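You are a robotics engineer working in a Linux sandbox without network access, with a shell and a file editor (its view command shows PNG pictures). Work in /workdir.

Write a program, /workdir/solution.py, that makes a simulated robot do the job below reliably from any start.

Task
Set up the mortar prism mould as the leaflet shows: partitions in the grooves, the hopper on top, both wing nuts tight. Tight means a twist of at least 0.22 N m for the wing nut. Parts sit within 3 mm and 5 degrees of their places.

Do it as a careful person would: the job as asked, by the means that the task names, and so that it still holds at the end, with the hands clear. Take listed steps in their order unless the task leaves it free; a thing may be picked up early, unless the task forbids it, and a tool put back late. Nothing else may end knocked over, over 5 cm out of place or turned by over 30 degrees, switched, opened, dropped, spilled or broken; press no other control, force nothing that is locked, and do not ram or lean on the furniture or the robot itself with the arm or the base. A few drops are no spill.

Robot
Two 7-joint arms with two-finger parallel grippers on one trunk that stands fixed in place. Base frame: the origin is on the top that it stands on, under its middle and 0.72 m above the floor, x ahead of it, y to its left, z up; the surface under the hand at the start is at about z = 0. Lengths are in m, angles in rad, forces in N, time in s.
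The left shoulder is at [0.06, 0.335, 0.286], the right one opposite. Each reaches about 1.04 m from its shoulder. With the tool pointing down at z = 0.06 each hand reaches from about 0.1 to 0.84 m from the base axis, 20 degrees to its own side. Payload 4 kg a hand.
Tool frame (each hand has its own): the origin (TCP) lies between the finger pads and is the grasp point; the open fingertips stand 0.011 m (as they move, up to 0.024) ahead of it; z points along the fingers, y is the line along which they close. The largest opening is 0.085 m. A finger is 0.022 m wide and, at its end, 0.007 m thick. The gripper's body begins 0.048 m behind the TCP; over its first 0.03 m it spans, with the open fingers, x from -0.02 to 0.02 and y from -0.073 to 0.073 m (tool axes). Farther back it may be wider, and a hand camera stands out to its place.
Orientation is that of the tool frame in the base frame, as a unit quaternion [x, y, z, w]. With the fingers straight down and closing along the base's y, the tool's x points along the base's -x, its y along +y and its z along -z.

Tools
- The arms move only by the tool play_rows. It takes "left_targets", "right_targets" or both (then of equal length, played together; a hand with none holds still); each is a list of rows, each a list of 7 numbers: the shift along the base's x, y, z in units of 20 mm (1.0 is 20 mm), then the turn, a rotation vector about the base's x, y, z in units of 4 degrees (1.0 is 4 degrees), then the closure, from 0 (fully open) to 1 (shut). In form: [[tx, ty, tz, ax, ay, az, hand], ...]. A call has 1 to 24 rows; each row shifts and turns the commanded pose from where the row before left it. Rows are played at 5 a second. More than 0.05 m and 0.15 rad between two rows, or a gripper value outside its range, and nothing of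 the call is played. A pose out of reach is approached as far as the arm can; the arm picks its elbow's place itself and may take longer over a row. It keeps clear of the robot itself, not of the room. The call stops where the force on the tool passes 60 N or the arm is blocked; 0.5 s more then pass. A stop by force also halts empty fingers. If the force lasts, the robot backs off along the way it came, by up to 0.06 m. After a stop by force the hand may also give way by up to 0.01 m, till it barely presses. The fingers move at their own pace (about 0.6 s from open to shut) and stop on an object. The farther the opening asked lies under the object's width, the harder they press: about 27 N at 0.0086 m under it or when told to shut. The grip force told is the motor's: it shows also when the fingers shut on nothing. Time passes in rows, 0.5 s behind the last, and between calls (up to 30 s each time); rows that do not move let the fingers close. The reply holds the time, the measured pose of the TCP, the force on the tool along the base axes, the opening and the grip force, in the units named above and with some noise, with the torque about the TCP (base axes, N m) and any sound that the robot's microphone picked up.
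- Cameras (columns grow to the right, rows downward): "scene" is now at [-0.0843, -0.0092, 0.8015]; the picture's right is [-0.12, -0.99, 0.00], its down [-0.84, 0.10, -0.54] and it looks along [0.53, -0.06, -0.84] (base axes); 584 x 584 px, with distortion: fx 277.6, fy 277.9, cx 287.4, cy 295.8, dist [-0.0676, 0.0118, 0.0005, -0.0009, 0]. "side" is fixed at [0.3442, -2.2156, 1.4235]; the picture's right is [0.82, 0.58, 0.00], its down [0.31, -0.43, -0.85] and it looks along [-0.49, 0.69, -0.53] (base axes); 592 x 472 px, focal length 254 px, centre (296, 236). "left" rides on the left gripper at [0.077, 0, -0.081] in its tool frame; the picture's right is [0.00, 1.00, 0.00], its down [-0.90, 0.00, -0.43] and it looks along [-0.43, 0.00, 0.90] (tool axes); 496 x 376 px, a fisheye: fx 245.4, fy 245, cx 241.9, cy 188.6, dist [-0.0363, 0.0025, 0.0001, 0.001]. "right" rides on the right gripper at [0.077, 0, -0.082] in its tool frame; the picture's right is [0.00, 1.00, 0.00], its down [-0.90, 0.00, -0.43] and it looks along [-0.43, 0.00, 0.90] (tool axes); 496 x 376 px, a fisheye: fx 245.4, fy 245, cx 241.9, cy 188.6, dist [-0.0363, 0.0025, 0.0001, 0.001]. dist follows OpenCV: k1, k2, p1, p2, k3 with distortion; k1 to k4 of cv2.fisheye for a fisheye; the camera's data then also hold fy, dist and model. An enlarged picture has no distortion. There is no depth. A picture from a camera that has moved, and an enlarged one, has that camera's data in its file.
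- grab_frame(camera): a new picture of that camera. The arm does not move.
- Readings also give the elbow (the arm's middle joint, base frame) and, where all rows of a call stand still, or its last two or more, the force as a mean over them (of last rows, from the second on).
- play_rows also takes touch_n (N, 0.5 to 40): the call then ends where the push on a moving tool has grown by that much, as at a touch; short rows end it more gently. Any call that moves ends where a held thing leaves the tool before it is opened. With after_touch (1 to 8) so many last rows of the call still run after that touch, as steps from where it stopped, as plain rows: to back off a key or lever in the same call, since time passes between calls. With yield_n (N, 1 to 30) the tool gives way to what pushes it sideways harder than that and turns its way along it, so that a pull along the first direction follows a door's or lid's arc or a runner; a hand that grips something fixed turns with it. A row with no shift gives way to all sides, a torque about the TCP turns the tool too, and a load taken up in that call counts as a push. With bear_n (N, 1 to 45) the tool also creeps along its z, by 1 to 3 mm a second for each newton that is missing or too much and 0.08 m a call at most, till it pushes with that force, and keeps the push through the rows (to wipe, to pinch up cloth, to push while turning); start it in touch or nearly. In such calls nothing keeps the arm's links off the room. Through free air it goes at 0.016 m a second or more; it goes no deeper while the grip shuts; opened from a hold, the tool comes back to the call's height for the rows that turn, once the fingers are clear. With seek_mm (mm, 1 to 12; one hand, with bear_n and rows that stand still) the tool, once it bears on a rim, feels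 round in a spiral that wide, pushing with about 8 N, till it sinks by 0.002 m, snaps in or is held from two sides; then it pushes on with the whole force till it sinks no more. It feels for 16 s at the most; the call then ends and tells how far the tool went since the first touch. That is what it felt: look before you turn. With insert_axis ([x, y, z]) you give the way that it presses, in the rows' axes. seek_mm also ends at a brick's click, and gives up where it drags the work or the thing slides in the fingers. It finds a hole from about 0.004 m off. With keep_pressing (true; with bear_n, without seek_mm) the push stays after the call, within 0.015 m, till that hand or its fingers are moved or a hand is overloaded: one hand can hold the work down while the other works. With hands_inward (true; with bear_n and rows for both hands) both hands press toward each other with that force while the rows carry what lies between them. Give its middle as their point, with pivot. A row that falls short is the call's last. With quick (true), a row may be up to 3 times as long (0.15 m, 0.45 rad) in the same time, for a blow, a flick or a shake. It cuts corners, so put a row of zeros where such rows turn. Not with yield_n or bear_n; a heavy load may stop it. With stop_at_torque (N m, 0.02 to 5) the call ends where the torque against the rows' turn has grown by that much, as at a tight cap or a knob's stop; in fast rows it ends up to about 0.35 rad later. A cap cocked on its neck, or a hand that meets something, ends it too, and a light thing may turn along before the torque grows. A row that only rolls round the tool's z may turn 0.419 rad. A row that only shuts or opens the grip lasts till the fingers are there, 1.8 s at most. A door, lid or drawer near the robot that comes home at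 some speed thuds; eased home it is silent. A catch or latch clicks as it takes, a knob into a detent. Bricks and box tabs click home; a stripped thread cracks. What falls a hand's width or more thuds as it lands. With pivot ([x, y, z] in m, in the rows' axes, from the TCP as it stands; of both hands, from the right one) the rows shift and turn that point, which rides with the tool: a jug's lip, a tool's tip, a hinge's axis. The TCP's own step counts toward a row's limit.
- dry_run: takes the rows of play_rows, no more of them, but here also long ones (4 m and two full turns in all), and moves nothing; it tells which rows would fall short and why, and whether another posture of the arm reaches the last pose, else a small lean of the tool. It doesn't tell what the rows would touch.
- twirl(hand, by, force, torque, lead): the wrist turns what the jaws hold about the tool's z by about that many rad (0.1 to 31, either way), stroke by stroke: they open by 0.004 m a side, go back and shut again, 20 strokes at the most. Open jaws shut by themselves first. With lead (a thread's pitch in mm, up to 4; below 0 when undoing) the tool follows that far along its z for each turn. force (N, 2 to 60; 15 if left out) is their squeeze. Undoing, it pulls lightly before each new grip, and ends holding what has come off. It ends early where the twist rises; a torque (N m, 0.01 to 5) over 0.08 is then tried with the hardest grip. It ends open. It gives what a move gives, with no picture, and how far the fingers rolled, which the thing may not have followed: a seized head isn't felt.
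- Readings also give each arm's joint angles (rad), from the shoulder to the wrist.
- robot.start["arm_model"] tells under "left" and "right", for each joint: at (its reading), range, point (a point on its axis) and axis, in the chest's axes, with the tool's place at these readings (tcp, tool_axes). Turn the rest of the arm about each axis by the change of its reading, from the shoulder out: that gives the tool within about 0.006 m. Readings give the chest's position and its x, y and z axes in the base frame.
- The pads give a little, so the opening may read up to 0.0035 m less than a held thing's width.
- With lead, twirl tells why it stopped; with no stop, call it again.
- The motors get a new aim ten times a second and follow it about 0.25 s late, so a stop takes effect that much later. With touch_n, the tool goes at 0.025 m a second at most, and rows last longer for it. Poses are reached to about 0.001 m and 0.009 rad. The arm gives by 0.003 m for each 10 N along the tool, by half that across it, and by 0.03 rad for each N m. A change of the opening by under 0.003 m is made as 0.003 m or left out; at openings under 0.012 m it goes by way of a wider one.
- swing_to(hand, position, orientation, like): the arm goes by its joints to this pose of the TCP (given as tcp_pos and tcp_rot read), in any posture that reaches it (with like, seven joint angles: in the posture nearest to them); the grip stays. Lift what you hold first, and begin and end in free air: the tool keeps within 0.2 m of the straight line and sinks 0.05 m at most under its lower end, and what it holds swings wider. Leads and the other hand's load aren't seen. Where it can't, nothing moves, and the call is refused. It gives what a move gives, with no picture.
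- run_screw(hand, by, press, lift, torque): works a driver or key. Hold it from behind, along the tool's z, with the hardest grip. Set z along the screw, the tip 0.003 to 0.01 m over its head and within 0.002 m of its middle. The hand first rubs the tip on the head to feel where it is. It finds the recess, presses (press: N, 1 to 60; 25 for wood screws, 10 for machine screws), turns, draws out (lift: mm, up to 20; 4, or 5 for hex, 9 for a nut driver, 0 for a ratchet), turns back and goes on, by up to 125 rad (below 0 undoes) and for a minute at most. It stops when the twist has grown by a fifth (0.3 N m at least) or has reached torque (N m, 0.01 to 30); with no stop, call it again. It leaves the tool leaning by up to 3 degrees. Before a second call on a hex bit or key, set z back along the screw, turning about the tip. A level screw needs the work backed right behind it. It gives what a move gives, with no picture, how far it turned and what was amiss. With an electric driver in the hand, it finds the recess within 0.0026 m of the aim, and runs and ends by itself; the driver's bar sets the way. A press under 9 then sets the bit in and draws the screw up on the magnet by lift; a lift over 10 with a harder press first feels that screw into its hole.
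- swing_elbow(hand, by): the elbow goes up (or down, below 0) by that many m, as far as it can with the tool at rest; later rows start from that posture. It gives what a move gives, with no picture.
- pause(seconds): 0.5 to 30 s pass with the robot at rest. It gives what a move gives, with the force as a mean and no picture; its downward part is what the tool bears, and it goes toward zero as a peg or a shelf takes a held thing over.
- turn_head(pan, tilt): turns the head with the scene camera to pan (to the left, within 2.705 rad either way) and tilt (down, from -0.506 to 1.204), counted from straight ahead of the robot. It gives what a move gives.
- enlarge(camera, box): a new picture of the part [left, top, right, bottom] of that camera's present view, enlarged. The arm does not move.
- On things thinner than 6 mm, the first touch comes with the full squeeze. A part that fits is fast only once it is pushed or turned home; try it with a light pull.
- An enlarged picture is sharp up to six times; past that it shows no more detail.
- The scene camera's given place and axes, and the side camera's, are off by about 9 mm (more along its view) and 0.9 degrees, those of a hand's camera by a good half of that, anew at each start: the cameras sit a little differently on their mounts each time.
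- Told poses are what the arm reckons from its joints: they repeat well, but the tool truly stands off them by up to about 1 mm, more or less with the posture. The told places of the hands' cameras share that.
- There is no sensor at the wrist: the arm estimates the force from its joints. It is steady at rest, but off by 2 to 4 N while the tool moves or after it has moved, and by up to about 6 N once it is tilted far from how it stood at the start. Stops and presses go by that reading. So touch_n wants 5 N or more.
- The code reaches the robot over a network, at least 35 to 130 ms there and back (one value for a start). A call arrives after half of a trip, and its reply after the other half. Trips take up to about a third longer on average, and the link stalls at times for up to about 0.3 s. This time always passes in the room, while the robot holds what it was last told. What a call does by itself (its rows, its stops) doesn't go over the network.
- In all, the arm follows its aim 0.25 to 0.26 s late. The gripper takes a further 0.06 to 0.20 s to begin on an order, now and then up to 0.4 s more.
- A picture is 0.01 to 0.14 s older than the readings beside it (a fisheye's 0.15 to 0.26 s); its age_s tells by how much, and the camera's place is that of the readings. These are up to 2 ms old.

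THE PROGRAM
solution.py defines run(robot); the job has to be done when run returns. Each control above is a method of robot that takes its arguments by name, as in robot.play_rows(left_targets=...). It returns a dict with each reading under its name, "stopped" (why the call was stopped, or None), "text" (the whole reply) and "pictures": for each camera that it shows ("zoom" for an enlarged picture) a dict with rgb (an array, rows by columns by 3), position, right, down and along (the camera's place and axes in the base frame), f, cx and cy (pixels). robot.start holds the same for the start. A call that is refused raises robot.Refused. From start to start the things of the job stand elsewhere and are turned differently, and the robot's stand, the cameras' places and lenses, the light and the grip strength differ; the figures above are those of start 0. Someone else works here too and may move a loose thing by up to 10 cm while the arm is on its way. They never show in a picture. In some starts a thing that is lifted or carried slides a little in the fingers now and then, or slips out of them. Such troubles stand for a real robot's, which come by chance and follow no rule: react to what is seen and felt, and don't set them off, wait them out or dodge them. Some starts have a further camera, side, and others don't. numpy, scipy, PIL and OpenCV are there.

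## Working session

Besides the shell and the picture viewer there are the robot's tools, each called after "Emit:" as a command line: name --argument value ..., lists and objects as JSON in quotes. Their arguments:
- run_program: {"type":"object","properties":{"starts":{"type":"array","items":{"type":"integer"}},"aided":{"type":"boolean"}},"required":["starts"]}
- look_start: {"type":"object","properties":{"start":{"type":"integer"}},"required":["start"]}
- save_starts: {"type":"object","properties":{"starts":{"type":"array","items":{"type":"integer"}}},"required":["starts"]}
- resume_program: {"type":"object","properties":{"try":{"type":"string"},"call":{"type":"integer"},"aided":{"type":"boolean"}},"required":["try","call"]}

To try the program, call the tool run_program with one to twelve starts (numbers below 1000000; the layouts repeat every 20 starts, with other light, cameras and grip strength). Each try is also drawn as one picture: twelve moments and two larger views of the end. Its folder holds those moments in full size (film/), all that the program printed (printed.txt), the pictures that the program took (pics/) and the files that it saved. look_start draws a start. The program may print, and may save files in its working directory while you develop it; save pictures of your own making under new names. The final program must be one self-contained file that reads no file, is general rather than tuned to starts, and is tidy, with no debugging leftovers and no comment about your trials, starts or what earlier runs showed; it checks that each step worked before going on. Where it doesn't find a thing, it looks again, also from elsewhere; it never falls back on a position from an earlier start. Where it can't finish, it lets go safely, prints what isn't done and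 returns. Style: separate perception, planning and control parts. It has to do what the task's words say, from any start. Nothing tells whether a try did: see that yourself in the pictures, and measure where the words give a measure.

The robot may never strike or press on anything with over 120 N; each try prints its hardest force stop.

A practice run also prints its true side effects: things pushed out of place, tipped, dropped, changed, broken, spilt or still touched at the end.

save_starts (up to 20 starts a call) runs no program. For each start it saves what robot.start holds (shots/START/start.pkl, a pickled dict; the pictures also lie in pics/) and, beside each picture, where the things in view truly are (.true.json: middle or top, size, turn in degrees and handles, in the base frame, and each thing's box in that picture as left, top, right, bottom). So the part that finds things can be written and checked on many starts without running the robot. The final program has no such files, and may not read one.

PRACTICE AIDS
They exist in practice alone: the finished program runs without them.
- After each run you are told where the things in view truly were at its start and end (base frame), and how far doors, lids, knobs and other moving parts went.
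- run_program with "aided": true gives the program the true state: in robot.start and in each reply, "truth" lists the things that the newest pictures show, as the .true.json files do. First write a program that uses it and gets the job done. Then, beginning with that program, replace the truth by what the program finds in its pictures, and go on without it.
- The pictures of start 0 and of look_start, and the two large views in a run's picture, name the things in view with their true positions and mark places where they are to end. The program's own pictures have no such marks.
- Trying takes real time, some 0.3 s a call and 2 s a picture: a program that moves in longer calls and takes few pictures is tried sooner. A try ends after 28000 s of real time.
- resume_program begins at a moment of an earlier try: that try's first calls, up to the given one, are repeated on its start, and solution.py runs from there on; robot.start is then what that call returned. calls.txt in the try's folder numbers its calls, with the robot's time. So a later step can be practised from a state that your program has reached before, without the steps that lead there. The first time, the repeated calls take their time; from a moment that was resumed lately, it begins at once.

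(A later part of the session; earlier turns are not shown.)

```bash
cd /workdir/dev; ls -la . src; wc -l src/*.py; cat build.sh; cat src/a_geom.py src/b_solids.py src/c_gripper.py src/d_parts.py
```

```text
.:
total 152
drwxr-xr-x 3 agent agent 4096 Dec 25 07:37 .
drwxr-xr-x 8 agent agent 4096 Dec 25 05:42 ..
-rw-r--r-- 1 agent agent  146 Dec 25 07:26 both.sh
-rwxr-xr-x 1 agent agent  114 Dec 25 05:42 build.sh
-rw-r--r-- 1 agent agent  474 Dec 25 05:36 cal0.pkl
-rw-r--r-- 1 agent agent  474 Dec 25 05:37 cal1.pkl
-rw-r--r-- 1 agent agent 2095 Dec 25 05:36 dimfit.py
-rw-r--r-- 1 agent agent 2151 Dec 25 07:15 dv.py
-rw-r--r-- 1 agent agent 1189 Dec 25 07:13 hooks.py
-rw-r--r-- 1 agent agent 6457 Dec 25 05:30 kin.py
-rw-r--r-- 1 agent agent 1487 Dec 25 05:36 m1.py
-rw-r--r-- 1 agent agent 1850 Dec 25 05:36 m2.py
-rw-r--r-- 1 agent agent 2067 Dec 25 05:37 m3.py
-rw-r--r-- 1 agent agent  773 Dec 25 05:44 m4.py
-rw-r--r-- 1 agent agent 1033 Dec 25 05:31 p1.py
-rw-r--r-- 1 agent agent 2517 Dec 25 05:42 p2.py
-rw-r--r-- 1 agent agent 3786 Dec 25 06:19 p3.py
-rw-r--r-- 1 agent agent  763 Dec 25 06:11 p4.py
-rw-r--r-- 1 agent agent 2730 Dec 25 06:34 p5.py
-rw-r--r-- 1 agent agent 3846 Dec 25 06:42 p6.py
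-rw-r--r-- 1 agent agent 4588 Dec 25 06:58 p7.py
-rw-r--r-- 1 agent agent  613 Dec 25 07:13 p8.py
-rw-r--r-- 1 agent agent 1923 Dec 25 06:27 plib.py
-rw-r--r-- 1 agent agent 2207 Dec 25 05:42 probe0.py
-rw-r--r-- 1 agent agent 2327 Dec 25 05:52 probe2.py
-rw-r--r-- 1 agent agent 3321 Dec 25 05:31 probe_lib.py
-rw-r--r-- 1 agent agent  763 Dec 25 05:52 show.py
drwxr-xr-x 2 agent agent 4096 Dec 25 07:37 src
-rw-r--r-- 1 agent agent  681 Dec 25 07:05 t1.py
-rw-r--r-- 1 agent agent 2033 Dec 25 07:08 t2.py
-rw-r--r-- 1 agent agent  747 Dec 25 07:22 t3.py
-rw-r--r-- 1 agent agent 1424 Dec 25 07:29 t4.py
-rw-r--r-- 1 agent agent  764 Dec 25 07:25 t5.py
-rw-r--r-- 1 agent agent  468 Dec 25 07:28 t6.py
-rw-r--r-- 1 agent agent 2598 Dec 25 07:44 t7.py
-rw-r--r-- 1 agent agent 1599 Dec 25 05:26 util.py

src:
total 124
drwxr-xr-x 2 agent agent  4096 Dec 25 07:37 .
drwxr-xr-x 3 agent agent  4096 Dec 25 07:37 ..
-rw-r--r-- 1 agent agent  2248 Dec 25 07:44 a_geom.py
-rw-r--r-- 1 agent agent  6803 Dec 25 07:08 b_solids.py
-rw-r--r-- 1 agent agent  4048 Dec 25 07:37 c_gripper.py
-rw-r--r-- 1 agent agent  7132 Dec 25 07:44 d_parts.py
-rw-r--r-- 1 agent agent 10168 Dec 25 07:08 e_view.py
-rw-r--r-- 1 agent agent  1676 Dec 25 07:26 f_colour.py
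-rw-r--r-- 1 agent agent  9823 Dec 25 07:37 g_find.py
-rw-r--r-- 1 agent agent  8227 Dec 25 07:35 h_parts.py
-rw-r--r-- 1 agent agent  4442 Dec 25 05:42 p_kin.py
-rw-r--r-- 1 agent agent  9354 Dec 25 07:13 q_route.py
-rw-r--r-- 1 agent agent  6967 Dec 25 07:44 r_scene.py
-rw-r--r-- 1 agent agent 10612 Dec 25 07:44 s_plan.py
-rw-r--r-- 1 agent agent  5001 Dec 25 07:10 t_control.py
-rw-r--r-- 1 agent agent  3742 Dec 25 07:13 v_survey.py
   95 src/a_geom.py
  155 src/b_solids.py
   90 src/c_gripper.py
  148 src/d_parts.py
  203 src/e_view.py
   28 src/f_colour.py
  185 src/g_find.py
  152 src/h_parts.py
   90 src/p_kin.py
  194 src/q_route.py
  154 src/r_scene.py
  213 src/s_plan.py
  125 src/t_control.py
   80 src/v_survey.py
 1912 total
#!/bin/bash
cd /workdir/dev; cat src/[a-y]_*.py "$@" > ../solution.py; python3 -m py_compile ../solution.py; date
import copy
import functools
import itertools

import cv2
import numpy as np
from scipy import ndimage
from scipy.optimize import least_squares
from scipy.spatial.transform import Rotation

# ======================================================================
# Geometry: poses are 4 x 4 matrices, lengths in m, angles in rad
# ======================================================================

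MM = 0.001
DEG = np.pi / 180
X, Y, Z = np.eye(3)


def unit(v):
    v = np.asarray(v, float)
    return v / np.maximum(np.linalg.norm(v, axis=-1, keepdims=True), 1e-12)


def wrap(angle, period=2 * np.pi):
    return (angle + period / 2) % period - period / 2


def pose(position=(0, 0, 0), rotation=None):
    T = np.eye(4)
    T[:3, 3] = position
    if rotation is not None:
        T[:3, :3] = rotation
    return T


def shift(x=0.0, y=0.0, z=0.0):
    return pose((x, y, z))


def turn(axis, angle):
    return pose(rotation=Rotation.from_rotvec(unit(axis) * angle).as_matrix())


def flat_pose(x, y, z, yaw):
    return shift(x, y, z) @ turn(Z, yaw)


def small_motion(six):
    """The pose for a shift and a rotation vector."""
    return pose(six[:3], Rotation.from_rotvec(six[3:6]).as_matrix())


def inverse(T):
    return pose(-T[:3, :3].T @ T[:3, 3], T[:3, :3].T)


def apply(T, points):
    return np.asarray(points, float) @ T[:3, :3].T + T[:3, 3]


def moved(T, by):
    """T shifted along the base axes."""
    return pose(by) @ T


def rotation_between(A, B):
    """The rotation vector, in base axes, that turns pose A into pose B."""
    return Rotation.from_matrix(B[:3, :3] @ A[:3, :3].T).as_rotvec()


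def distance(A, B):
    return float(np.linalg.norm(A[:3, 3] - B[:3, 3]))


def angle_between(A, B):
    return float(np.linalg.norm(rotation_between(A, B)))


def blend(A, B, share):
    R = Rotation.from_rotvec(share * rotation_between(A, B)).as_matrix() @ A[:3, :3]
    return pose(A[:3, 3] + share * (B[:3, 3] - A[:3, 3]), R)


def yaw_of(T):
    return float(np.arctan2(T[1, 0], T[0, 0]))


def tilt_of(T):
    """The angle between the pose's z and the vertical."""
    return float(np.arccos(np.clip(T[2, 2], -1, 1)))


# The tool pointing down, with its camera on the side of the base's +x.
DOWN = turn(X, np.pi)


class Solids:
    """A set of boxes and upright cylinders, each with its own pose."""

    def __init__(self, poses=(), halves=(), rounds=()):
        self.poses = np.array(poses, float).reshape(-1, 4, 4)
        self.halves = np.array(halves, float).reshape(-1, 3)
        self.rounds = np.array(rounds, bool)

    def __add__(self, other):
        return Solids(np.concatenate([self.poses, other.poses]),
                      np.concatenate([self.halves, other.halves]),
                      np.concatenate([self.rounds, other.rounds]))

    def __len__(self):
        return len(self.poses)

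    def at(self, T):
        return Solids(T @ self.poses, self.halves, self.rounds)

    def grown(self, by):
        return Solids(self.poses, self.halves + by, self.rounds)

    def only(self, keep):
        return Solids(self.poses[keep], self.halves[keep], self.rounds[keep])

    def corners(self):
        """Sixteen points round each solid, whose hull is the solid."""
        a = np.arange(8) * np.pi / 4 + np.pi / 8
        ring = np.array([(x, y, z) for z in (-1, 1) for x, y in 1.04 * np.stack([np.cos(a), np.sin(a)], axis=1)])
        local = np.where(self.rounds[:, None, None], ring, np.sign(ring)) * self.halves[:, None]
        return local @ self.poses[:, :3, :3].transpose(0, 2, 1) + self.poses[:, None, :3, 3]

    def _local(self, points):
        return (points[None] - self.poses[:, None, :3, 3]) @ self.poses[:, :3, :3]

    def gaps(self, points):
        """Signed distances, one row for each solid and one column for each point."""
        local = np.abs(self._local(points))
        over = local - self.halves[:, None]
        if self.rounds.any():
            radial = np.hypot(local[self.rounds, :, 0], local[self.rounds, :, 1])
            over[self.rounds, :, 0] = radial - self.halves[self.rounds, :1]
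            over[self.rounds, :, 1] = -1.0
        a, b, c = over[..., 0], over[..., 1], over[..., 2]
        outside = np.sqrt(np.maximum(a, 0) ** 2 + np.maximum(b, 0) ** 2 + np.maximum(c, 0) ** 2)
        return outside + np.minimum(np.maximum(np.maximum(a, b), c), 0)

    def hide(self, points, eye):
        """Which points lie behind a solid, seen from the eye."""
        if not len(self):
            return np.zeros(len(points), bool)
        start = self._local(eye[None])
        way = self._local(points) - start
        way = np.where(np.abs(way) < 1e-9, 1e-9, way)
        a, b = (-self.halves[:, None] - start) / way, (self.halves[:, None] - start) / way
        enter, leave = np.minimum(a, b).max(axis=2), np.maximum(a, b).min(axis=2)
        if self.rounds.any():
            s, w = start[self.rounds, :, :2], way[self.rounds, :, :2]
            square = (w * w).sum(2)
            middle = -(s * w).sum(2) / square
            rest = middle ** 2 - ((s * s).sum(2) - self.halves[self.rounds, :1] ** 2) / square
            half = np.where(rest > 0, np.sqrt(np.abs(rest)), -1.0)
            enter[self.rounds] = np.maximum(enter[self.rounds], middle - half)
            leave[self.rounds] = np.minimum(leave[self.rounds], middle + half)
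        return ((enter < leave) & (enter < 1) & (leave > 0)).any(axis=0)


def box(x0, x1, y0, y1, z0, z1):
    low, high = np.sort([[x0, y0, z0], [x1, y1, z1]], axis=0)
    return Solids([pose((low + high) / 2)], [(high - low) / 2], [False])


def cylinder(x, y, radius, z0, z1):
    return Solids([shift(x, y, (z0 + z1) / 2)], [(radius, radius, abs(z1 - z0) / 2)], [True])


def union(solids):
    return sum(solids, Solids())


class Shape:
    """A rigid thing: its solids, and the edges by which it is seen.

    An edge point is a row of place, tangent, outward direction and weight.
    """

    def __init__(self, solids):
        self.solids, self.rows, self.shafts = solids, np.empty((0, 10)), []

    @property
    def points(self):
        return self.rows[:, :3]

    @staticmethod
    def _rows(points, tangents, outward, weight):
        return np.hstack([points, np.broadcast_to(tangents, points.shape),
                          np.broadcast_to(outward, points.shape), np.full((len(points), 1), weight)])

    def line(self, a, b, step=3 * MM, weight=1.0, outward=(0, 0, 0)):
        a, b = np.array(a, float), np.array(b, float)
        n = max(3, round(np.linalg.norm(b - a) / step))
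        points = a + np.linspace(1, n, n)[:, None] / (n + 1) * (b - a)
        self.rows = np.vstack([self.rows, self._rows(points, unit(b - a), outward, weight)])

    def outline(self, corners, step=3 * MM, weight=1.0):
        """A level polygon, anticlockwise round the material."""
        for a, b in zip(corners, corners[1:] + corners[:1]):
            self.line(a, b, step, weight, np.cross(unit(np.subtract(b, a)), Z))

    def rectangle(self, x0, x1, y0, y1, z, step=3 * MM, weight=1.0):
        self.outline([(x0, y0, z), (x1, y0, z), (x1, y1, z), (x0, y1, z)], step, weight)

    def circle(self, x, y, radius, z, n=16, weight=1.0, facing=1):
        a = np.arange(n) * 2 * np.pi / n
        out = np.stack([np.cos(a), np.sin(a), 0 * a], axis=1)
        ring = self._rows((x, y, z) + radius * out, np.cross(Z, out), facing * out, weight)
        self.rows = np.vstack([self.rows, ring])

    def hole(self, x, y, radius, z, n=16, weight=1.0):
        self.circle(x, y, radius, z, n, weight, facing=-1)

    def shaft(self, x, y, radius, z0, z1, n=8, weight=1.0):
        """The two outlines of an upright cylinder, which depend on the viewpoint."""
        self.shafts.append((np.array([x, y, 0.0]), radius, np.linspace(z0, z1, n + 2)[1:-1], weight))

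    def edges(self, eye):
        """The edge points for an eye in the shape's own frame."""
        rows = [self.rows]
        for foot, radius, heights, weight in self.shafts:
            away = np.hypot(*(eye - foot)[:2])
            if away > 1.5 * radius:
                bearing = np.arctan2(eye[1] - foot[1], eye[0] - foot[0])
                for a in bearing + np.array([-1, 1]) * np.arccos(radius / away):
                    out = np.array([np.cos(a), np.sin(a), 0])
                    rows.append(self._rows(foot + radius * out + heights[:, None] * Z, Z, out, weight))
        return np.vstack(rows)


class Group:
    """Several shapes that are fitted as one rigid thing."""

    def __init__(self, members):
        self.members = members
        self.solids = union(shape.solids.at(T) for shape, T in members)
        self.points = np.vstack([apply(T, shape.points) for shape, T in members])

    def edges(self, eye):
        placed = []
        for shape, T in self.members:
            rows = shape.edges(apply(inverse(T), eye))
            placed.append(np.hstack([apply(T, rows[:, :3]), rows[:, 3:6] @ T[:3, :3].T,
                                     rows[:, 6:9] @ T[:3, :3].T, rows[:, 9:]]))
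        return np.vstack(placed)


# ======================================================================
# The gripper, in its tool frame
# ======================================================================

FULL_OPENING = 0.085
PAD_LENGTH, PAD_HALF_WIDTH, PAD_THICKNESS = 0.0375, 0.011, 0.0075


def finger_joints(opening):
    """(y, z) of the joints of one finger's linkage: inner, pad, outer, elbow and drive."""
    inner, drive = np.array([0.0132, -0.0775]), np.array([0.0306, -0.0835])
    lean = np.arcsin((opening / 2 + PAD_THICKNESS - inner[0]) / 0.0575)
    pad = inner + 0.0575 * np.array([np.sin(lean), np.cos(lean)])
    swing = 0.570 - lean
    elbow = drive + 0.0318 * np.array([np.cos(swing), np.sin(swing)])
    return inner, pad, pad + (0.018, -0.0065), elbow, drive


def tip_ahead(opening):
    """How far the fingertips stand ahead of the TCP."""
    return finger_joints(opening)[1][1] + 0.0445


def gripper_solids(opening):
    """The fingers and the palm, as they hide things from the hand's camera."""
    inner, pad, outer, elbow, drive = finger_joints(opening)
    tip, near = tip_ahead(opening), opening / 2

    def link(a, b, half_width):
        length = np.linalg.norm(b - a) / 2 + 0.007
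        slope = turn(X, np.arctan2(b[1] - a[1], b[0] - a[0]))
        return box(-half_width, half_width, -length, length, -0.007, 0.007).at(shift(0, *(a + b) / 2) @ slope)

    finger = union([box(-PAD_HALF_WIDTH, PAD_HALF_WIDTH, near, near + PAD_THICKNESS, tip - PAD_LENGTH, tip),
                    box(-0.011, 0.011, near, near + 0.014, pad[1], tip - 0.015),
                    link(inner, pad, 0.0195), link(pad, outer, 0.0135),
                    link(outer, elbow, 0.0135), link(elbow, drive, 0.0135)])
    return finger + finger.at(turn(Z, np.pi)) + box(-0.0375, 0.0375, -0.043, 0.043, -0.14, -0.066)


class Spheres:
    """A moving body as a cloud of spheres, for clearance checks."""

    def __init__(self, centres=(), radii=()):
        self.centres = np.array(centres, float).reshape(-1, 3)
        self.radii = np.zeros(len(self.centres)) + radii

    def __add__(self, other):
        return Spheres(np.vstack([self.centres, other.centres]), np.concatenate([self.radii, other.radii]))

    def at(self, T):
        return Spheres(apply(T, self.centres), self.radii)


def lattice(xs, ys, zs):
    return np.array(list(itertools.product(xs, ys, zs)))


@functools.lru_cache(maxsize=256)
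def gripper_spheres(opening):
    """The whole hand: fingers, palm and camera."""
    inner, pad, outer, elbow, drive = finger_joints(opening)
    tip, near, r = tip_ahead(opening), opening / 2, PAD_THICKNESS / 2

    def link(a, b, half_width, n):
        xs = np.linspace(0.007 - half_width, half_width - 0.007, 2 + (half_width > 0.015))
        return Spheres([(x, y, z) for y, z in np.linspace(a, b, n) for x in xs], 0.0072)

    finger = (Spheres(lattice(np.linspace(-0.0075, 0.0075, 4), [near + r], tip - np.linspace(r, 0.034, 6)), r)
              + Spheres(lattice([-0.011, 0, 0.011], [near, near + PAD_THICKNESS], [tip]), 0.0)
              + link((near + 0.007, tip - 0.022), pad, 0.012, 3) + link(inner, pad, 0.0195, 5)
              + link(outer, elbow, 0.0135, 5) + link(elbow, drive, 0.0135, 3))
    palm = (Spheres(lattice([-0.02, 0.02], [-0.025, 0, 0.025], [-0.083]), 0.02)
            + Spheres(lattice([0], [0], [-0.105, -0.13]), 0.043))
    camera = (Spheres(lattice([0.055, 0.08], [-0.015, 0.015], [-0.095]), 0.02)
              + Spheres(lattice([0.058], [-0.026, 0, 0.026], [-0.153]), 0.026)
              + Spheres(lattice([-0.04], [0], [-0.115]), 0.022))
    return finger + finger.at(turn(Z, np.pi)) + palm + camera


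def covering_spheres(solids, step=0.02):
    """Spheres that roughly cover the solids."""
    cover = Spheres()
    for T, half in zip(solids.poses, solids.halves):
        counts = np.ceil(2 * half / step).astype(int)
        ticks = [(np.arange(n) + 0.5) * 2 * h / n - h for h, n in zip(half, counts)]
        cover += Spheres(apply(T, lattice(*ticks)), np.linalg.norm(half / counts))
    return cover


# ======================================================================
# The parts of the kit
# ======================================================================

BASE_HALF, BASE_TOP = (0.100, 0.145), 0.012
PIN_X, PIN_Y, PIN_TOP = 0.050, 0.087, 0.0263
STUD_Y, STUD_TOP, COLLAR_TOP = 0.128, 0.095, 0.0512
PLATE_HEIGHT = 0.040
LEAFLET_LEAN = 22 * DEG
GROOVES, GROOVE_WIDTH, GROOVE_DEPTH = (-0.075, -0.025, 0.025, 0.075), 0.0114, 0.0036
HOPPER_HEIGHT, EAR_THICKNESS = 0.028, 0.006
SLEEVE_HEIGHT, SLEEVE_RADIUS = 0.026, 0.011
HUB_HEIGHT, HUB_RADIUS, NUT_HEIGHT, NUT_SPAN = 0.013, 0.009, 0.025, 0.042
WING = [(0.009, 0.003), (0.0138, 0.0043), (0.021, 0.015), (0.0205, 0.023), (0.0155, 0.025), (0.009, 0.0135)]


def base_shape():
    """The base plate. Origin: on the table under its middle; the studs lie along y."""
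    hx, hy = BASE_HALF
    shape = Shape(box(-hx, hx, -hy, hy, 0, BASE_TOP - 0.5 * MM))
    shape.rectangle(-hx + 0.6 * MM, hx - 0.6 * MM, -hy + 0.6 * MM, hy - 0.6 * MM, BASE_TOP, 5 * MM, 0.4)
    for b in (-1, 1):
        y = b * STUD_Y
        shape.solids += cylinder(0, y, 0.008, 0, COLLAR_TOP) + cylinder(0, y, 0.004, 0, STUD_TOP - MM)
        shape.circle(0, y, 0.0031, STUD_TOP, 12)
        shape.circle(0, y, 0.008, COLLAR_TOP, 24)
        shape.shaft(0, y, 0.004, COLLAR_TOP, STUD_TOP, 12)
        shape.shaft(0, y, 0.008, BASE_TOP, COLLAR_TOP, 6, 0.5)
        for a in (-1, 1):
            shape.solids += cylinder(a * PIN_X, b * PIN_Y, 0.003, 0, PIN_TOP - 2 * MM)
            shape.circle(a * PIN_X, b * PIN_Y, 0.0017, PIN_TOP, 12)
            shape.circle(a * 0.085, b * 0.130, 0.00335, 0.0145, 16)
            shape.hole(a * 0.085, b * 0.130, 0.0016, 0.0145, 8)
    return shape


def plate_shape(length, thickness, grooved):
    """A plate. Origin: its middle; x runs along it, z up, and any grooves face +y."""
    hx, hy, hz = length / 2, thickness / 2, PLATE_HEIGHT / 2
    corners = [(-hx, hy), (-hx, -hy), (hx, -hy), (hx, hy)]
    solids = box(-hx, hx, -hy, hy - grooved * GROOVE_DEPTH, -hz, hz)
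    if grooved:
        for x in GROOVES[::-1]:
            a, b = x + GROOVE_WIDTH / 2, x - GROOVE_WIDTH / 2
            solids += box(corners[-1][0], a, 0, hy, -hz, hz)
            corners += [(a, hy), (a, hy - GROOVE_DEPTH), (b, hy - GROOVE_DEPTH), (b, hy)]
        solids += box(corners[-1][0], -hx, 0, hy, -hz, hz)
    shape = Shape(solids)
    for z in (-hz, hz):
        shape.outline([(x, y, z) for x, y in corners], 2.5 * MM)
        for x in (-PIN_X, PIN_X) if grooved else ():
            shape.hole(x, 0, 0.0034, z, 20)
    for x, y in corners:
        shape.line((x, y, -hz), (x, y, hz), 5 * MM, 0.6)
    shape.half = np.array([hx, hy, hz])
    return shape


def hopper_shape():
    """The hopper. Origin: the middle of its underside; the ears lie along x."""
    top, ear = HOPPER_HEIGHT, EAR_THICKNESS
    shape = Shape(union(box(a * 0.080, a * 0.086, -0.076, 0.076, 0, top)
                        + box(-0.086, 0.086, a * 0.070, a * 0.076, 0, top)
                        + box(-0.086, 0.086, a * 0.022, a * 0.028, 0, top)
                        + box(a * 0.086, a * 0.142, -0.014, 0.014, 0, ear) for a in (-1, 1)))
    shape.rectangle(-0.086, 0.086, -0.076, 0.076, top - 0.3 * MM, 5 * MM)
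    for y0, y1 in ((-0.070, -0.028), (-0.022, 0.022), (0.028, 0.070)):
        shape.rectangle(0.080, -0.080, y0, y1, top - 0.3 * MM, 5 * MM)
    for a in (-1, 1):
        for b in (-1, 1):
            shape.line((a * 0.086, b * 0.0138, ear), (a * 0.142, b * 0.0138, ear))
        shape.line((a * 0.1418, -0.014, ear), (a * 0.1418, 0.014, ear))
        shape.hole(a * STUD_Y, 0, 0.005, ear, 20)
    return shape


def sleeve_shape():
    """A sleeve. Origin: its middle; z is its axis."""
    half = SLEEVE_HEIGHT / 2
    shape = Shape(cylinder(0, 0, SLEEVE_RADIUS, -half, half))
    for z in (-half, half):
        shape.circle(0, 0, SLEEVE_RADIUS - 0.1 * MM, z, 40)
        shape.hole(0, 0, 0.0056, z, 20, 0.5)
    shape.shaft(0, 0, SLEEVE_RADIUS, -half, half, 10)
    return shape


def nut_shape():
    """A wing nut. Origin: the middle of its underside; z is its axis, the wings lie along x."""
    wing = (box(-0.0035, 0.0035, -0.0022, 0.0022, -0.0095, 0.0095).at(shift(0.0145, 0, 0.014) @ turn(Y, 0.54))
            + box(0.016, 0.0205, -0.0022, 0.0022, 0.015, 0.023))
    shape = Shape(cylinder(0, 0, HUB_RADIUS, 0, HUB_HEIGHT) + wing + wing.at(turn(Z, np.pi)))
    for z in (0, HUB_HEIGHT):
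        shape.circle(0, 0, HUB_RADIUS - 0.1 * MM, z, 32)
        shape.hole(0, 0, 0.005, z, 20, 0.7)
    shape.shaft(0, 0, HUB_RADIUS, 0, HUB_HEIGHT, 6)
    for a, y in itertools.product((-1, 1), (-0.0017, 0.0017)):
        for (x0, z0), (x1, z1) in zip(WING, WING[1:]):
            shape.line((a * x0, y, z0), (a * x1, y, z1), 1.5 * MM, 0.7)
    return shape


class Rest:
    """One way in which a part lies on the bench.

    `lay` is the part's pose in a level frame at `height`; the look repeats after the yaw `period`;
    `play` is how far it may be off this way of lying: in height, and in tilt about x and y.
    """

    def __init__(self, name, shape, lay, height, period, play):
        self.name, self.lay, self.height, self.period, self.play = name, lay, height, period, play
        self.shape = Group([(shape, lay)])
        self.lowest = -self.shape.points[:, 2].min()


class Kind:
    """A kind of part: how many there are, its colour, its shape and the ways it can lie."""

    def __init__(self, name, count, colour, shape, rests):
        self.name, self.count, self.colour, self.shape = name, count, colour, shape
        self.rests = [Rest(label, shape, *details) for label, *details in rests]
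        self.spheres = covering_spheres(shape.solids, 0.01)


def plate_kind(name, count, length, thickness, grooved):
    period = 2 * np.pi if grooved else np.pi
    rests = [("upright", np.eye(4), PLATE_HEIGHT / 2 + 3 * MM, period, (5 * MM, 0.03, 0.02)),
             ("flat", turn(X, np.pi / 2), thickness / 2 + MM, np.pi, (4 * MM, 0.08, 0.03))]
    rests += [("flat", turn(X, -np.pi / 2), *rests[1][2:])] * grooved
    return Kind(name, count, None, plate_shape(length, thickness, grooved), rests)


LEVEL = (0.3 * MM, 0.003, 0.003)
ON_SIDE = turn(X, np.pi / 2)
BASE = Kind("base", 1, "red", base_shape(), [("upright", np.eye(4), 0, np.pi, (0.1 * MM, 1e-4, 1e-4))])
END_PLATE = plate_kind("end plate", 2, 0.180, 0.014, True)
PARTITION = plate_kind("partition", 4, 0.166, 0.010, False)
HOPPER = Kind("hopper", 1, "green", hopper_shape(), [("upright", np.eye(4), 0, np.pi, (2 * MM, 0.02, 0.01))])
SLEEVE = Kind("sleeve", 2, "black", sleeve_shape(), [
    ("upright", np.eye(4), SLEEVE_HEIGHT / 2, 0, LEVEL), ("lying", ON_SIDE, SLEEVE_RADIUS, np.pi, LEVEL)])
NUT = Kind("wing nut", 2, "gold", nut_shape(), [
    ("upright", shift(0, 0, -0.01), 0.01, np.pi, LEVEL),
    *[("lying", turn(Y, roll) @ ON_SIDE @ shift(0, 0, -0.011), HUB_RADIUS, 2 * np.pi, (0.3 * MM, 0.003, 0.15))
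      for roll in (0, -0.3, 0.3)],
    ("on its wings", turn(X, 2.09) @ shift(0, 0, -0.011), 0.0088, 2 * np.pi, (0.5 * MM, 0.03, 0.01))])
PARTS = (END_PLATE, PARTITION, HOPPER, SLEEVE, NUT)
```

```bash
cd /workdir/dev; cat src/r_scene.py src/s_plan.py
```

```text
# ======================================================================
# Planning: the scene, the leaflet's steps, and ways to hold each part
# ======================================================================

BENCH = box(-1, 2, -2, 2, -1, 0)
HALF_TURN = turn(Z, np.pi)


class Slot:
    """A part's place in the base plate's frame. From `depth` above it the part can touch the mould."""

    def __init__(self, kind, seat, depth):
        self.kind, self.seat, self.depth, self.thing = kind, seat, depth, None


def leaflet_steps():
    plates, rim = BASE_TOP + PLATE_HEIGHT / 2, BASE_TOP + PLATE_HEIGHT
    ears = rim + EAR_THICKNESS
    return [[Slot(END_PLATE, turn(Z, yaw) @ shift(0, -PIN_Y, plates), PIN_TOP - BASE_TOP) for yaw in (0, np.pi)],
            [Slot(PARTITION, flat_pose(x, 0, plates, np.pi / 2), PLATE_HEIGHT) for x in GROOVES],
            [Slot(HOPPER, flat_pose(0, 0, rim, np.pi / 2), STUD_TOP - rim)],
            [Slot(SLEEVE, shift(0, y, ears + SLEEVE_HEIGHT / 2), STUD_TOP - ears) for y in (-STUD_Y, STUD_Y)],
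            [Slot(NUT, shift(0, y, STUD_TOP - 4 * MM), 4 * MM) for y in (-STUD_Y, STUD_Y)]]


class Scene:
    """What is known of the room, the base plate, the loose parts and those set in their slots."""

    def __init__(self):
        self.room, self.base, self.things = Solids(), None, []
        self.steps = leaflet_steps()
        self.spots, self.elbow_room = np.empty((0, 3)), np.empty(0)

    @property
    def slots(self):
        return [slot for step in self.steps for slot in step]

    def vacant(self, kind):
        return [slot for slot in self.slots if slot.kind is kind and not slot.thing]

    def assembled(self):
        return [self.base] + [slot.thing for slot in self.slots if slot.thing]

    def wanted(self):
        return {kind: len(self.vacant(kind)) for kind in PARTS}

    def fixed(self):
        return self.room + union(thing.solids for thing in self.assembled())

    def obstacles(self, without=None):
        return self.fixed() + union(thing.solids for thing in self.things if thing is not without)

    def mould(self):
        """All that is assembled, as one shape in the base plate's frame."""
        back = inverse(self.base.frame)
        return Group([(thing.kind.shape, back @ thing.pose) for thing in self.assembled()])

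    def seat(self, slot):
        """Where the slot's part has to go. Partitions follow the end plates, which have play on their pins."""
        seat = self.base.frame @ slot.seat
        if slot.kind is PARTITION:
            ends = []
            for plate in (other.thing for other in self.steps[0]):
                grooves = apply(plate.pose, [(x, 0, 0) for x in GROOVES])
                ends.append(grooves[np.linalg.norm(grooves - seat[:3, 3], axis=1).argmin()])
            way = ends[1] - ends[0]
            seat = flat_pose(*np.mean(ends, axis=0)[:2], seat[2, 3], np.arctan2(way[1], way[0]))
        return seat

    def bare_round(self, points):
        """How far the bare bench top reaches round the points, at the least."""
        nearest = np.linalg.norm(self.spots[:, None, :2] - points[::8, :2], axis=2).argmin(axis=0)
        return self.elbow_room[nearest].min()

    def replace(self, thing, other=None):
        self.things = [t for t in self.things if t is not thing] + [other] * bool(other)

    def supposing(self, thing, other):
        """This scene with one loose thing put in another's stead."""
        scene = copy.copy(self)
        scene.replace(thing, other)
        return scene

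    def when_due(self, kind):
        """This scene as it will be when the turn of that kind of part has come."""
        scene = copy.copy(self)
        scene.steps = [[copy.copy(slot) for slot in step] for step in self.steps]
        for slot in itertools.takewhile(lambda slot: slot.kind is not kind, scene.slots):
            slot.thing = slot.thing or standing(slot.kind, scene.seat(slot))
            scene.things = [thing for thing in scene.things if thing.kind is not slot.kind]
        return scene


def standing(kind, part):
    """The thing for an upright part at that pose."""
    rest = kind.rests[0]
    frame = part @ inverse(rest.lay)
    return Thing(kind, rest, frame, 1.0, frame[2, 3] - rest.height)


def symmetries(kind, flips=False):
    """The turns that leave a part looking the same; with `flips`, also those that stand it on its head."""
    count = {END_PLATE: 1, SLEEVE: 12}.get(kind, 2)
    turns = [turn(Z, 2 * np.pi * i / count) for i in range(count)]
    return turns + [S @ turn(Y, np.pi) for S in turns if flips and kind in (SLEEVE, PARTITION)]


class Grip:
    """A way to hold a part. `contact` is the middle of the pads' touch, with the tool's axes, in the part's frame.

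    The pads cover the length `bite` of the part, and `width` of it lies between them.
    """

    def __init__(self, contact, bite, width, cost=0.0, rolls=(0,)):
        self.contact, self.bite, self.width, self.cost, self.rolls = contact, bite, width, cost, rolls
        self.tool = self.rolled(0)

    def rolled(self, roll):
        """The tool's pose; with a roll about the part's x, the closing jaws tip the part to suit them."""
        centre = pose(self.contact[:3, 3])
        tip = shift(0, 0, self.bite / 2 - tip_ahead(self.width))
        return centre @ turn(X, roll) @ inverse(centre) @ self.contact @ tip


def from_above(x, top, bite, width, pitch, cost, rolls=(0,)):
    contact = shift(x, 0, top - bite / 2 * np.cos(pitch)) @ DOWN @ turn(Y, pitch)
    return Grip(contact, bite, width, cost + abs(pitch) / (30 * DEG), rolls)


def grips_for(kind):
    """The grips in which a part can be set into the mould."""
    pitches = np.array([0, -12, 12, -25, 25, -35, 35]) * DEG
    if kind is HOPPER:
        return [from_above(0, HOPPER_HEIGHT, 0.018, 0.056, pitch, 0) for pitch in pitches[:5]]
    if kind is SLEEVE:
        return [from_above(0, SLEEVE_HEIGHT / 2, bite, 2 * SLEEVE_RADIUS, pitch, 200 * (0.016 - bite))
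                for bite in (0.016, 0.010) for pitch in (*pitches, -50 * DEG, 50 * DEG)]
    if kind is NUT:
        return [from_above(0, HUB_HEIGHT, 0.010, 2 * HUB_RADIUS, 0, 0)]
    rolls = np.array([0, -10, 10, -18, 18, -26, 26, -34, 34, -42, 42]) * DEG
    grips = [from_above(x, PLATE_HEIGHT / 2, bite, 2 * kind.shape.half[1], pitch, 120 * (abs(x) + 0.02 - bite), rolls)
             for x in ((0, -0.012, 0.012) if kind is PARTITION else (0,))
             for bite in (0.020, 0.014) for pitch in pitches]
    turned = [Grip(HALF_TURN @ grip.contact, grip.bite, grip.width, grip.cost, rolls) for grip in grips]
    return grips + turned * (kind is END_PLATE)


def hub_end_grips():
    """Grips for a nut on its side: on the end faces of its hub, above the thin wings."""
    bite = HUB_RADIUS - 2.8 * MM
    contact = shift(0, HUB_RADIUS - bite / 2, HUB_HEIGHT / 2) @ turn(X, np.pi / 2)
    return [Grip(contact @ side, bite, HUB_HEIGHT) for side in (np.eye(4), HALF_TURN)]


# ======================================================================
# Planning: picking and placing
# ======================================================================

APPROACH = 0.065
AMPLE_GAP, LEAST_GAP = 5 * MM, 1.5 * MM
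TIP_LEAN, TIP_TURN, TIP_OPENING = 25 * DEG, 68 * DEG, NUT_SPAN + 0.014


def backed(tool, by=APPROACH):
    return tool @ shift(0, 0, -by)


def lifted(T, by=APPROACH):
    return moved(T, by * Z)


class Stance:
    """A tool pose at which to close or open the jaws, with the opening that leaves the most room."""

    def __init__(self, tool, opening, cost=0.0):
        self.tool, self.opening, self.cost = tool, opening, cost


def find_stance(solids, part, grip, roll, way):
    """The stance for a grip on a part at that pose, reached along `way`; None if the hand has no room."""
    tool = part @ grip.rolled(roll)
    shut = gripper_spheres(grip.width)
    if tool[2, 2] > -0.6 or (carried(shut, [tool])[0, :, 2] - shut.radii).min() < 1.2 * MM:
        return None
    least = body_gap(solids, shut, [tool]).min()
    if least < LEAST_GAP:
        return None
    poses = [way(tool, by) for by in (0, 0.012, 0.03, APPROACH)]
    width, options = grip.width * np.cos(roll) + grip.bite * abs(np.sin(roll)), []
    for play in (0.008, 0.005, 0.0035, 0.0025):
        opening = round(width + 2 * play, 3)
        gap = body_gap(solids, gripper_spheres(opening), poses).min()
        options.append((min(gap, least, 0.8 * play, AMPLE_GAP), opening))
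        if gap > 0.8 * play:
            break
    gap, opening = max(options)
    return Stance(tool, opening, 3 * abs(roll) + 4 * (1 - gap / AMPLE_GAP)) if gap >= LEAST_GAP else None


class Transfer:
    """One arm takes a thing in a grip, and sets it into a slot or lays it down as `result`."""

    def __init__(self, arm, thing, grip, pick, place, cost):
        self.arm, self.thing, self.grip, self.pick, self.place, self.cost = arm, thing, grip, pick, place, cost
        self.slot, self.result = None, None


class Tipping:
    """One arm takes a lying nut by its wing tips and tips it up over its rim, along `arc`."""

    def __init__(self, arm, thing, pick, arc, result):
        self.arm, self.thing, self.pick, self.arc, self.result, self.cost = arm, thing, pick, arc, result, 0.0


def cheapest(plans):
    return min((plan for plan in plans if plan), key=lambda plan: plan.cost, default=None)


class Planner:
    """Plans the next move of a part, for any of the given arms."""

    def __init__(self, scene, arms):
        self.scene, self.arms = scene, arms

    def able(self, arm, thing, poses):
        """Whether the arm can lead its tool through the poses while the other arm is parked."""
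        solids = BENCH + self.scene.obstacles(thing)
        router = Router(arm.kinematics, solids, arm.other.parked_body, gripper_spheres(0.03))
        return len(router.postures(poses[0], poses[1:])) > 0

    def near(self, place, without):
        solids = self.scene.obstacles(without)
        return solids.only(solids.gaps(place[None])[:, 0] < 0.3)

    @staticmethod
    def picks(solids, thing, grip):
        for S in symmetries(thing.kind, flips=True):
            for roll in grip.rolls if thing.rest.name == "upright" else (0,):
                stance = find_stance(solids, thing.pose @ S, grip, roll, backed)
                if stance:
                    yield stance
                    if stance.cost < 3 * abs(roll) + 0.5:
                        break

    @staticmethod
    def strain(arm, pick, place):
        """The cost of reaching far, and of turning the wrist far or near to its limit."""
        shoulder = arm.kinematics.shoulder
        rolls = [wrap(yaw_of(T) - np.arctan2(*(T[:2, 3] - shoulder[:2])[::-1])) for T in (pick, place)]
        reach = sum(np.linalg.norm(T[:2, 3] - shoulder[:2]) for T in (pick, place))
        at_hand = distance(backed(pick), arm.pose) < 0.03 and angle_between(pick, arm.pose) < 0.2
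        return 2 * reach + 0.15 * abs(rolls[0] - rolls[1]) + 0.1 * sum(np.abs(rolls)) - 0.5 * at_hand

    def transfer(self, thing, grips, goals, depth=0.0, turns=0.0):
        """The cheapest way to bring a thing to one of the goals and to turn it there, or None."""
        at_pick, at_place = self.near(thing.place, thing), self.near(goals[0][:3, 3], thing)

        @functools.cache
        def can_pick(arm, pick):
            return self.able(arm, thing, [backed(pick.tool), pick.tool, lifted(pick.tool)])

        @functools.cache
        def can_place(arm, place):
            turning = [place.tool @ turn(Z, turns * share) for share in (0.5, 1) if turns]
            return self.able(arm, thing, [lifted(place.tool, APPROACH + depth), place.tool, *turning])

        best = None
        for grip in sorted(grips, key=lambda grip: grip.cost):
            if best and best.cost < grip.cost + 1.2:
                break
            places = [place for place in (find_stance(at_place, goal, grip, 0, lifted) for goal in goals) if place]
            plans = [Transfer(arm, thing, grip, pick, place,
                              grip.cost + pick.cost + place.cost + self.strain(arm, pick.tool, place.tool))
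                     for pick in (self.picks(at_pick, thing, grip) if places else ())
                     for place in places for arm in self.arms]
            plans = sorted((plan for plan in plans if not best or plan.cost < best.cost), key=lambda plan: plan.cost)
            best = next((p for p in plans if can_pick(p.arm, p.pick) and can_place(p.arm, p.place)), best)
        return best

    def into_slot(self, thing):
        """The transfer of a thing into a vacant slot, or None."""
        kind, plans = thing.kind, []
        if thing.rest.name != "upright" and kind is not SLEEVE:
            return None
        for slot in self.scene.vacant(kind)[:1 if kind is PARTITION else 2]:
            turns = [turn(Z, yaw) for yaw in np.arange(8) * np.pi / 4] if kind is NUT else symmetries(kind)
            goals = [self.scene.seat(slot) @ S for S in turns]
            plans.append(self.transfer(thing, grips_for(kind), goals, slot.depth, 1.1 * np.pi * (kind is NUT)))
            if plans[-1]:
                plans[-1].slot = slot
        return cheapest(plans)

    def tipping(self, nut):
        """The tipping up of a nut that lies level, or None."""
        if nut.rest.name != "lying" or abs(nut.pose[2, 0]) > 0.16:
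            return None
        level = flat_pose(*nut.pose[:2, 3], nut.ground + HUB_RADIUS, yaw_of(nut.pose)) @ ON_SIDE
        axes = pose(rotation=np.array([Z, -X, -Y]).T)
        grip = (shift(0, 1.5 * MM - HUB_RADIUS, 0.018) @ axes @ turn(Y, -TIP_LEAN)
                @ shift(-PAD_HALF_WIDTH, 0, -tip_ahead(NUT_SPAN)))
        rim = level @ shift(0, -HUB_RADIUS, 0)

        def tipped(angle):
            return rim @ turn(X, -angle) @ shift(0, HUB_RADIUS, 0)

        arc = [lifted(tipped(angle), 1.5 * MM) @ grip for angle in np.linspace(0, TIP_TURN, 9)[1:]]
        poses = [backed(level @ grip), level @ grip, *arc, lifted(arc[-1])]
        solids, result = self.near(nut.place, nut), standing(NUT, tipped(np.pi / 2))
        solids = solids.only(solids.corners()[..., 2].max(axis=1) > nut.ground + MM)
        if body_gap(solids, gripper_spheres(TIP_OPENING), poses).min() < AMPLE_GAP:
            return None
        stances = [find_stance(solids, result.pose @ S, grips_for(NUT)[0], 0, backed) for S in symmetries(NUT)]
        if not all(stance and stance.cost < 1 for stance in stances):
            return None
        for arm in sorted(self.arms, key=lambda arm: np.linalg.norm(nut.place - arm.kinematics.shoulder)):
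            if self.able(arm, nut, poses):
                return Tipping(arm, nut, Stance(poses[1], TIP_OPENING), arc, result)
        return None

    def direct(self, thing):
        return self.tipping(thing) if thing.kind is NUT and thing.rest.name != "upright" else self.into_slot(thing)

    @staticmethod
    def carrying(thing):
        """The grips in which a thing can be carried, and the way in which it is then laid down."""
        if thing.kind is NUT and thing.rest.name != "upright":
            return hub_end_grips(), NUT.rests[1]
        return grips_for(thing.kind), thing.kind.rests[0]

    def graspable(self, thing, worst=np.inf):
        solids = self.near(thing.place, thing)
        return any(pick.cost + grip.cost < worst and self.able(arm, thing, [backed(pick.tool), pick.tool])
                   for grip in self.carrying(thing)[0] for pick in self.picks(solids, thing, grip) for arm in self.arms)

    def resting_places(self, thing, rest):
        """The thing as it could be laid down on the bare bench or base plate, handy places first."""
        scene, solids = self.scene, self.scene.obstacles(thing)
        seats = np.array([scene.seat(slot)[:3, 3] for slot in scene.vacant(thing.kind)[:1] if thing.kind is not PARTITION]
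                         or [scene.base.place])
        spots, room = scene.spots[scene.elbow_room > 0.045], scene.elbow_room[scene.elbow_room > 0.045]
        spots = spots[np.argsort(np.linalg.norm(spots[:, None] - seats, axis=2).min(axis=1) - 4 * np.minimum(room, 0.08))]
        tried = []
        for spot in [scene.base.place] * (thing.kind is END_PLATE) + list(spots):
            if not within_reach(spot) or any(np.linalg.norm(spot - other) < 0.04 for other in tried):
                continue
            tried.append(spot)
            ground = ground_at(scene.base, spot)
            standing_out = solids.only(solids.corners()[..., 2].max(axis=1) > ground + MM)
            for yaw in yaw_of(thing.frame) + np.array([0, 1, -1, 2, -2, 3, -3, 4]) * np.pi / 4:
                there = Thing(thing.kind, rest, flat_pose(*spot[:2], ground + rest.lowest, yaw), 1.0, ground)
                if standing_out.gaps(there.points).min() > 0.025 and (ground or scene.bare_round(there.points) > 0.025):
                    yield there
            if len(tried) > 60:
                return

    def staging(self, thing, helpers):
        """A transfer to a resting place from which the helpers can go on with the thing, or None."""
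        grips, rest = self.carrying(thing)
        for there in self.resting_places(thing, rest) if self.graspable(thing) else ():
            if Planner(self.scene.supposing(thing, there).when_due(thing.kind), helpers).direct(there):
                plan = self.transfer(thing, grips, [there.pose @ S for S in symmetries(thing.kind)[:1 + 11 * (thing.kind is SLEEVE)]])
                if plan:
                    plan.result = there
                    return plan
        return None
```

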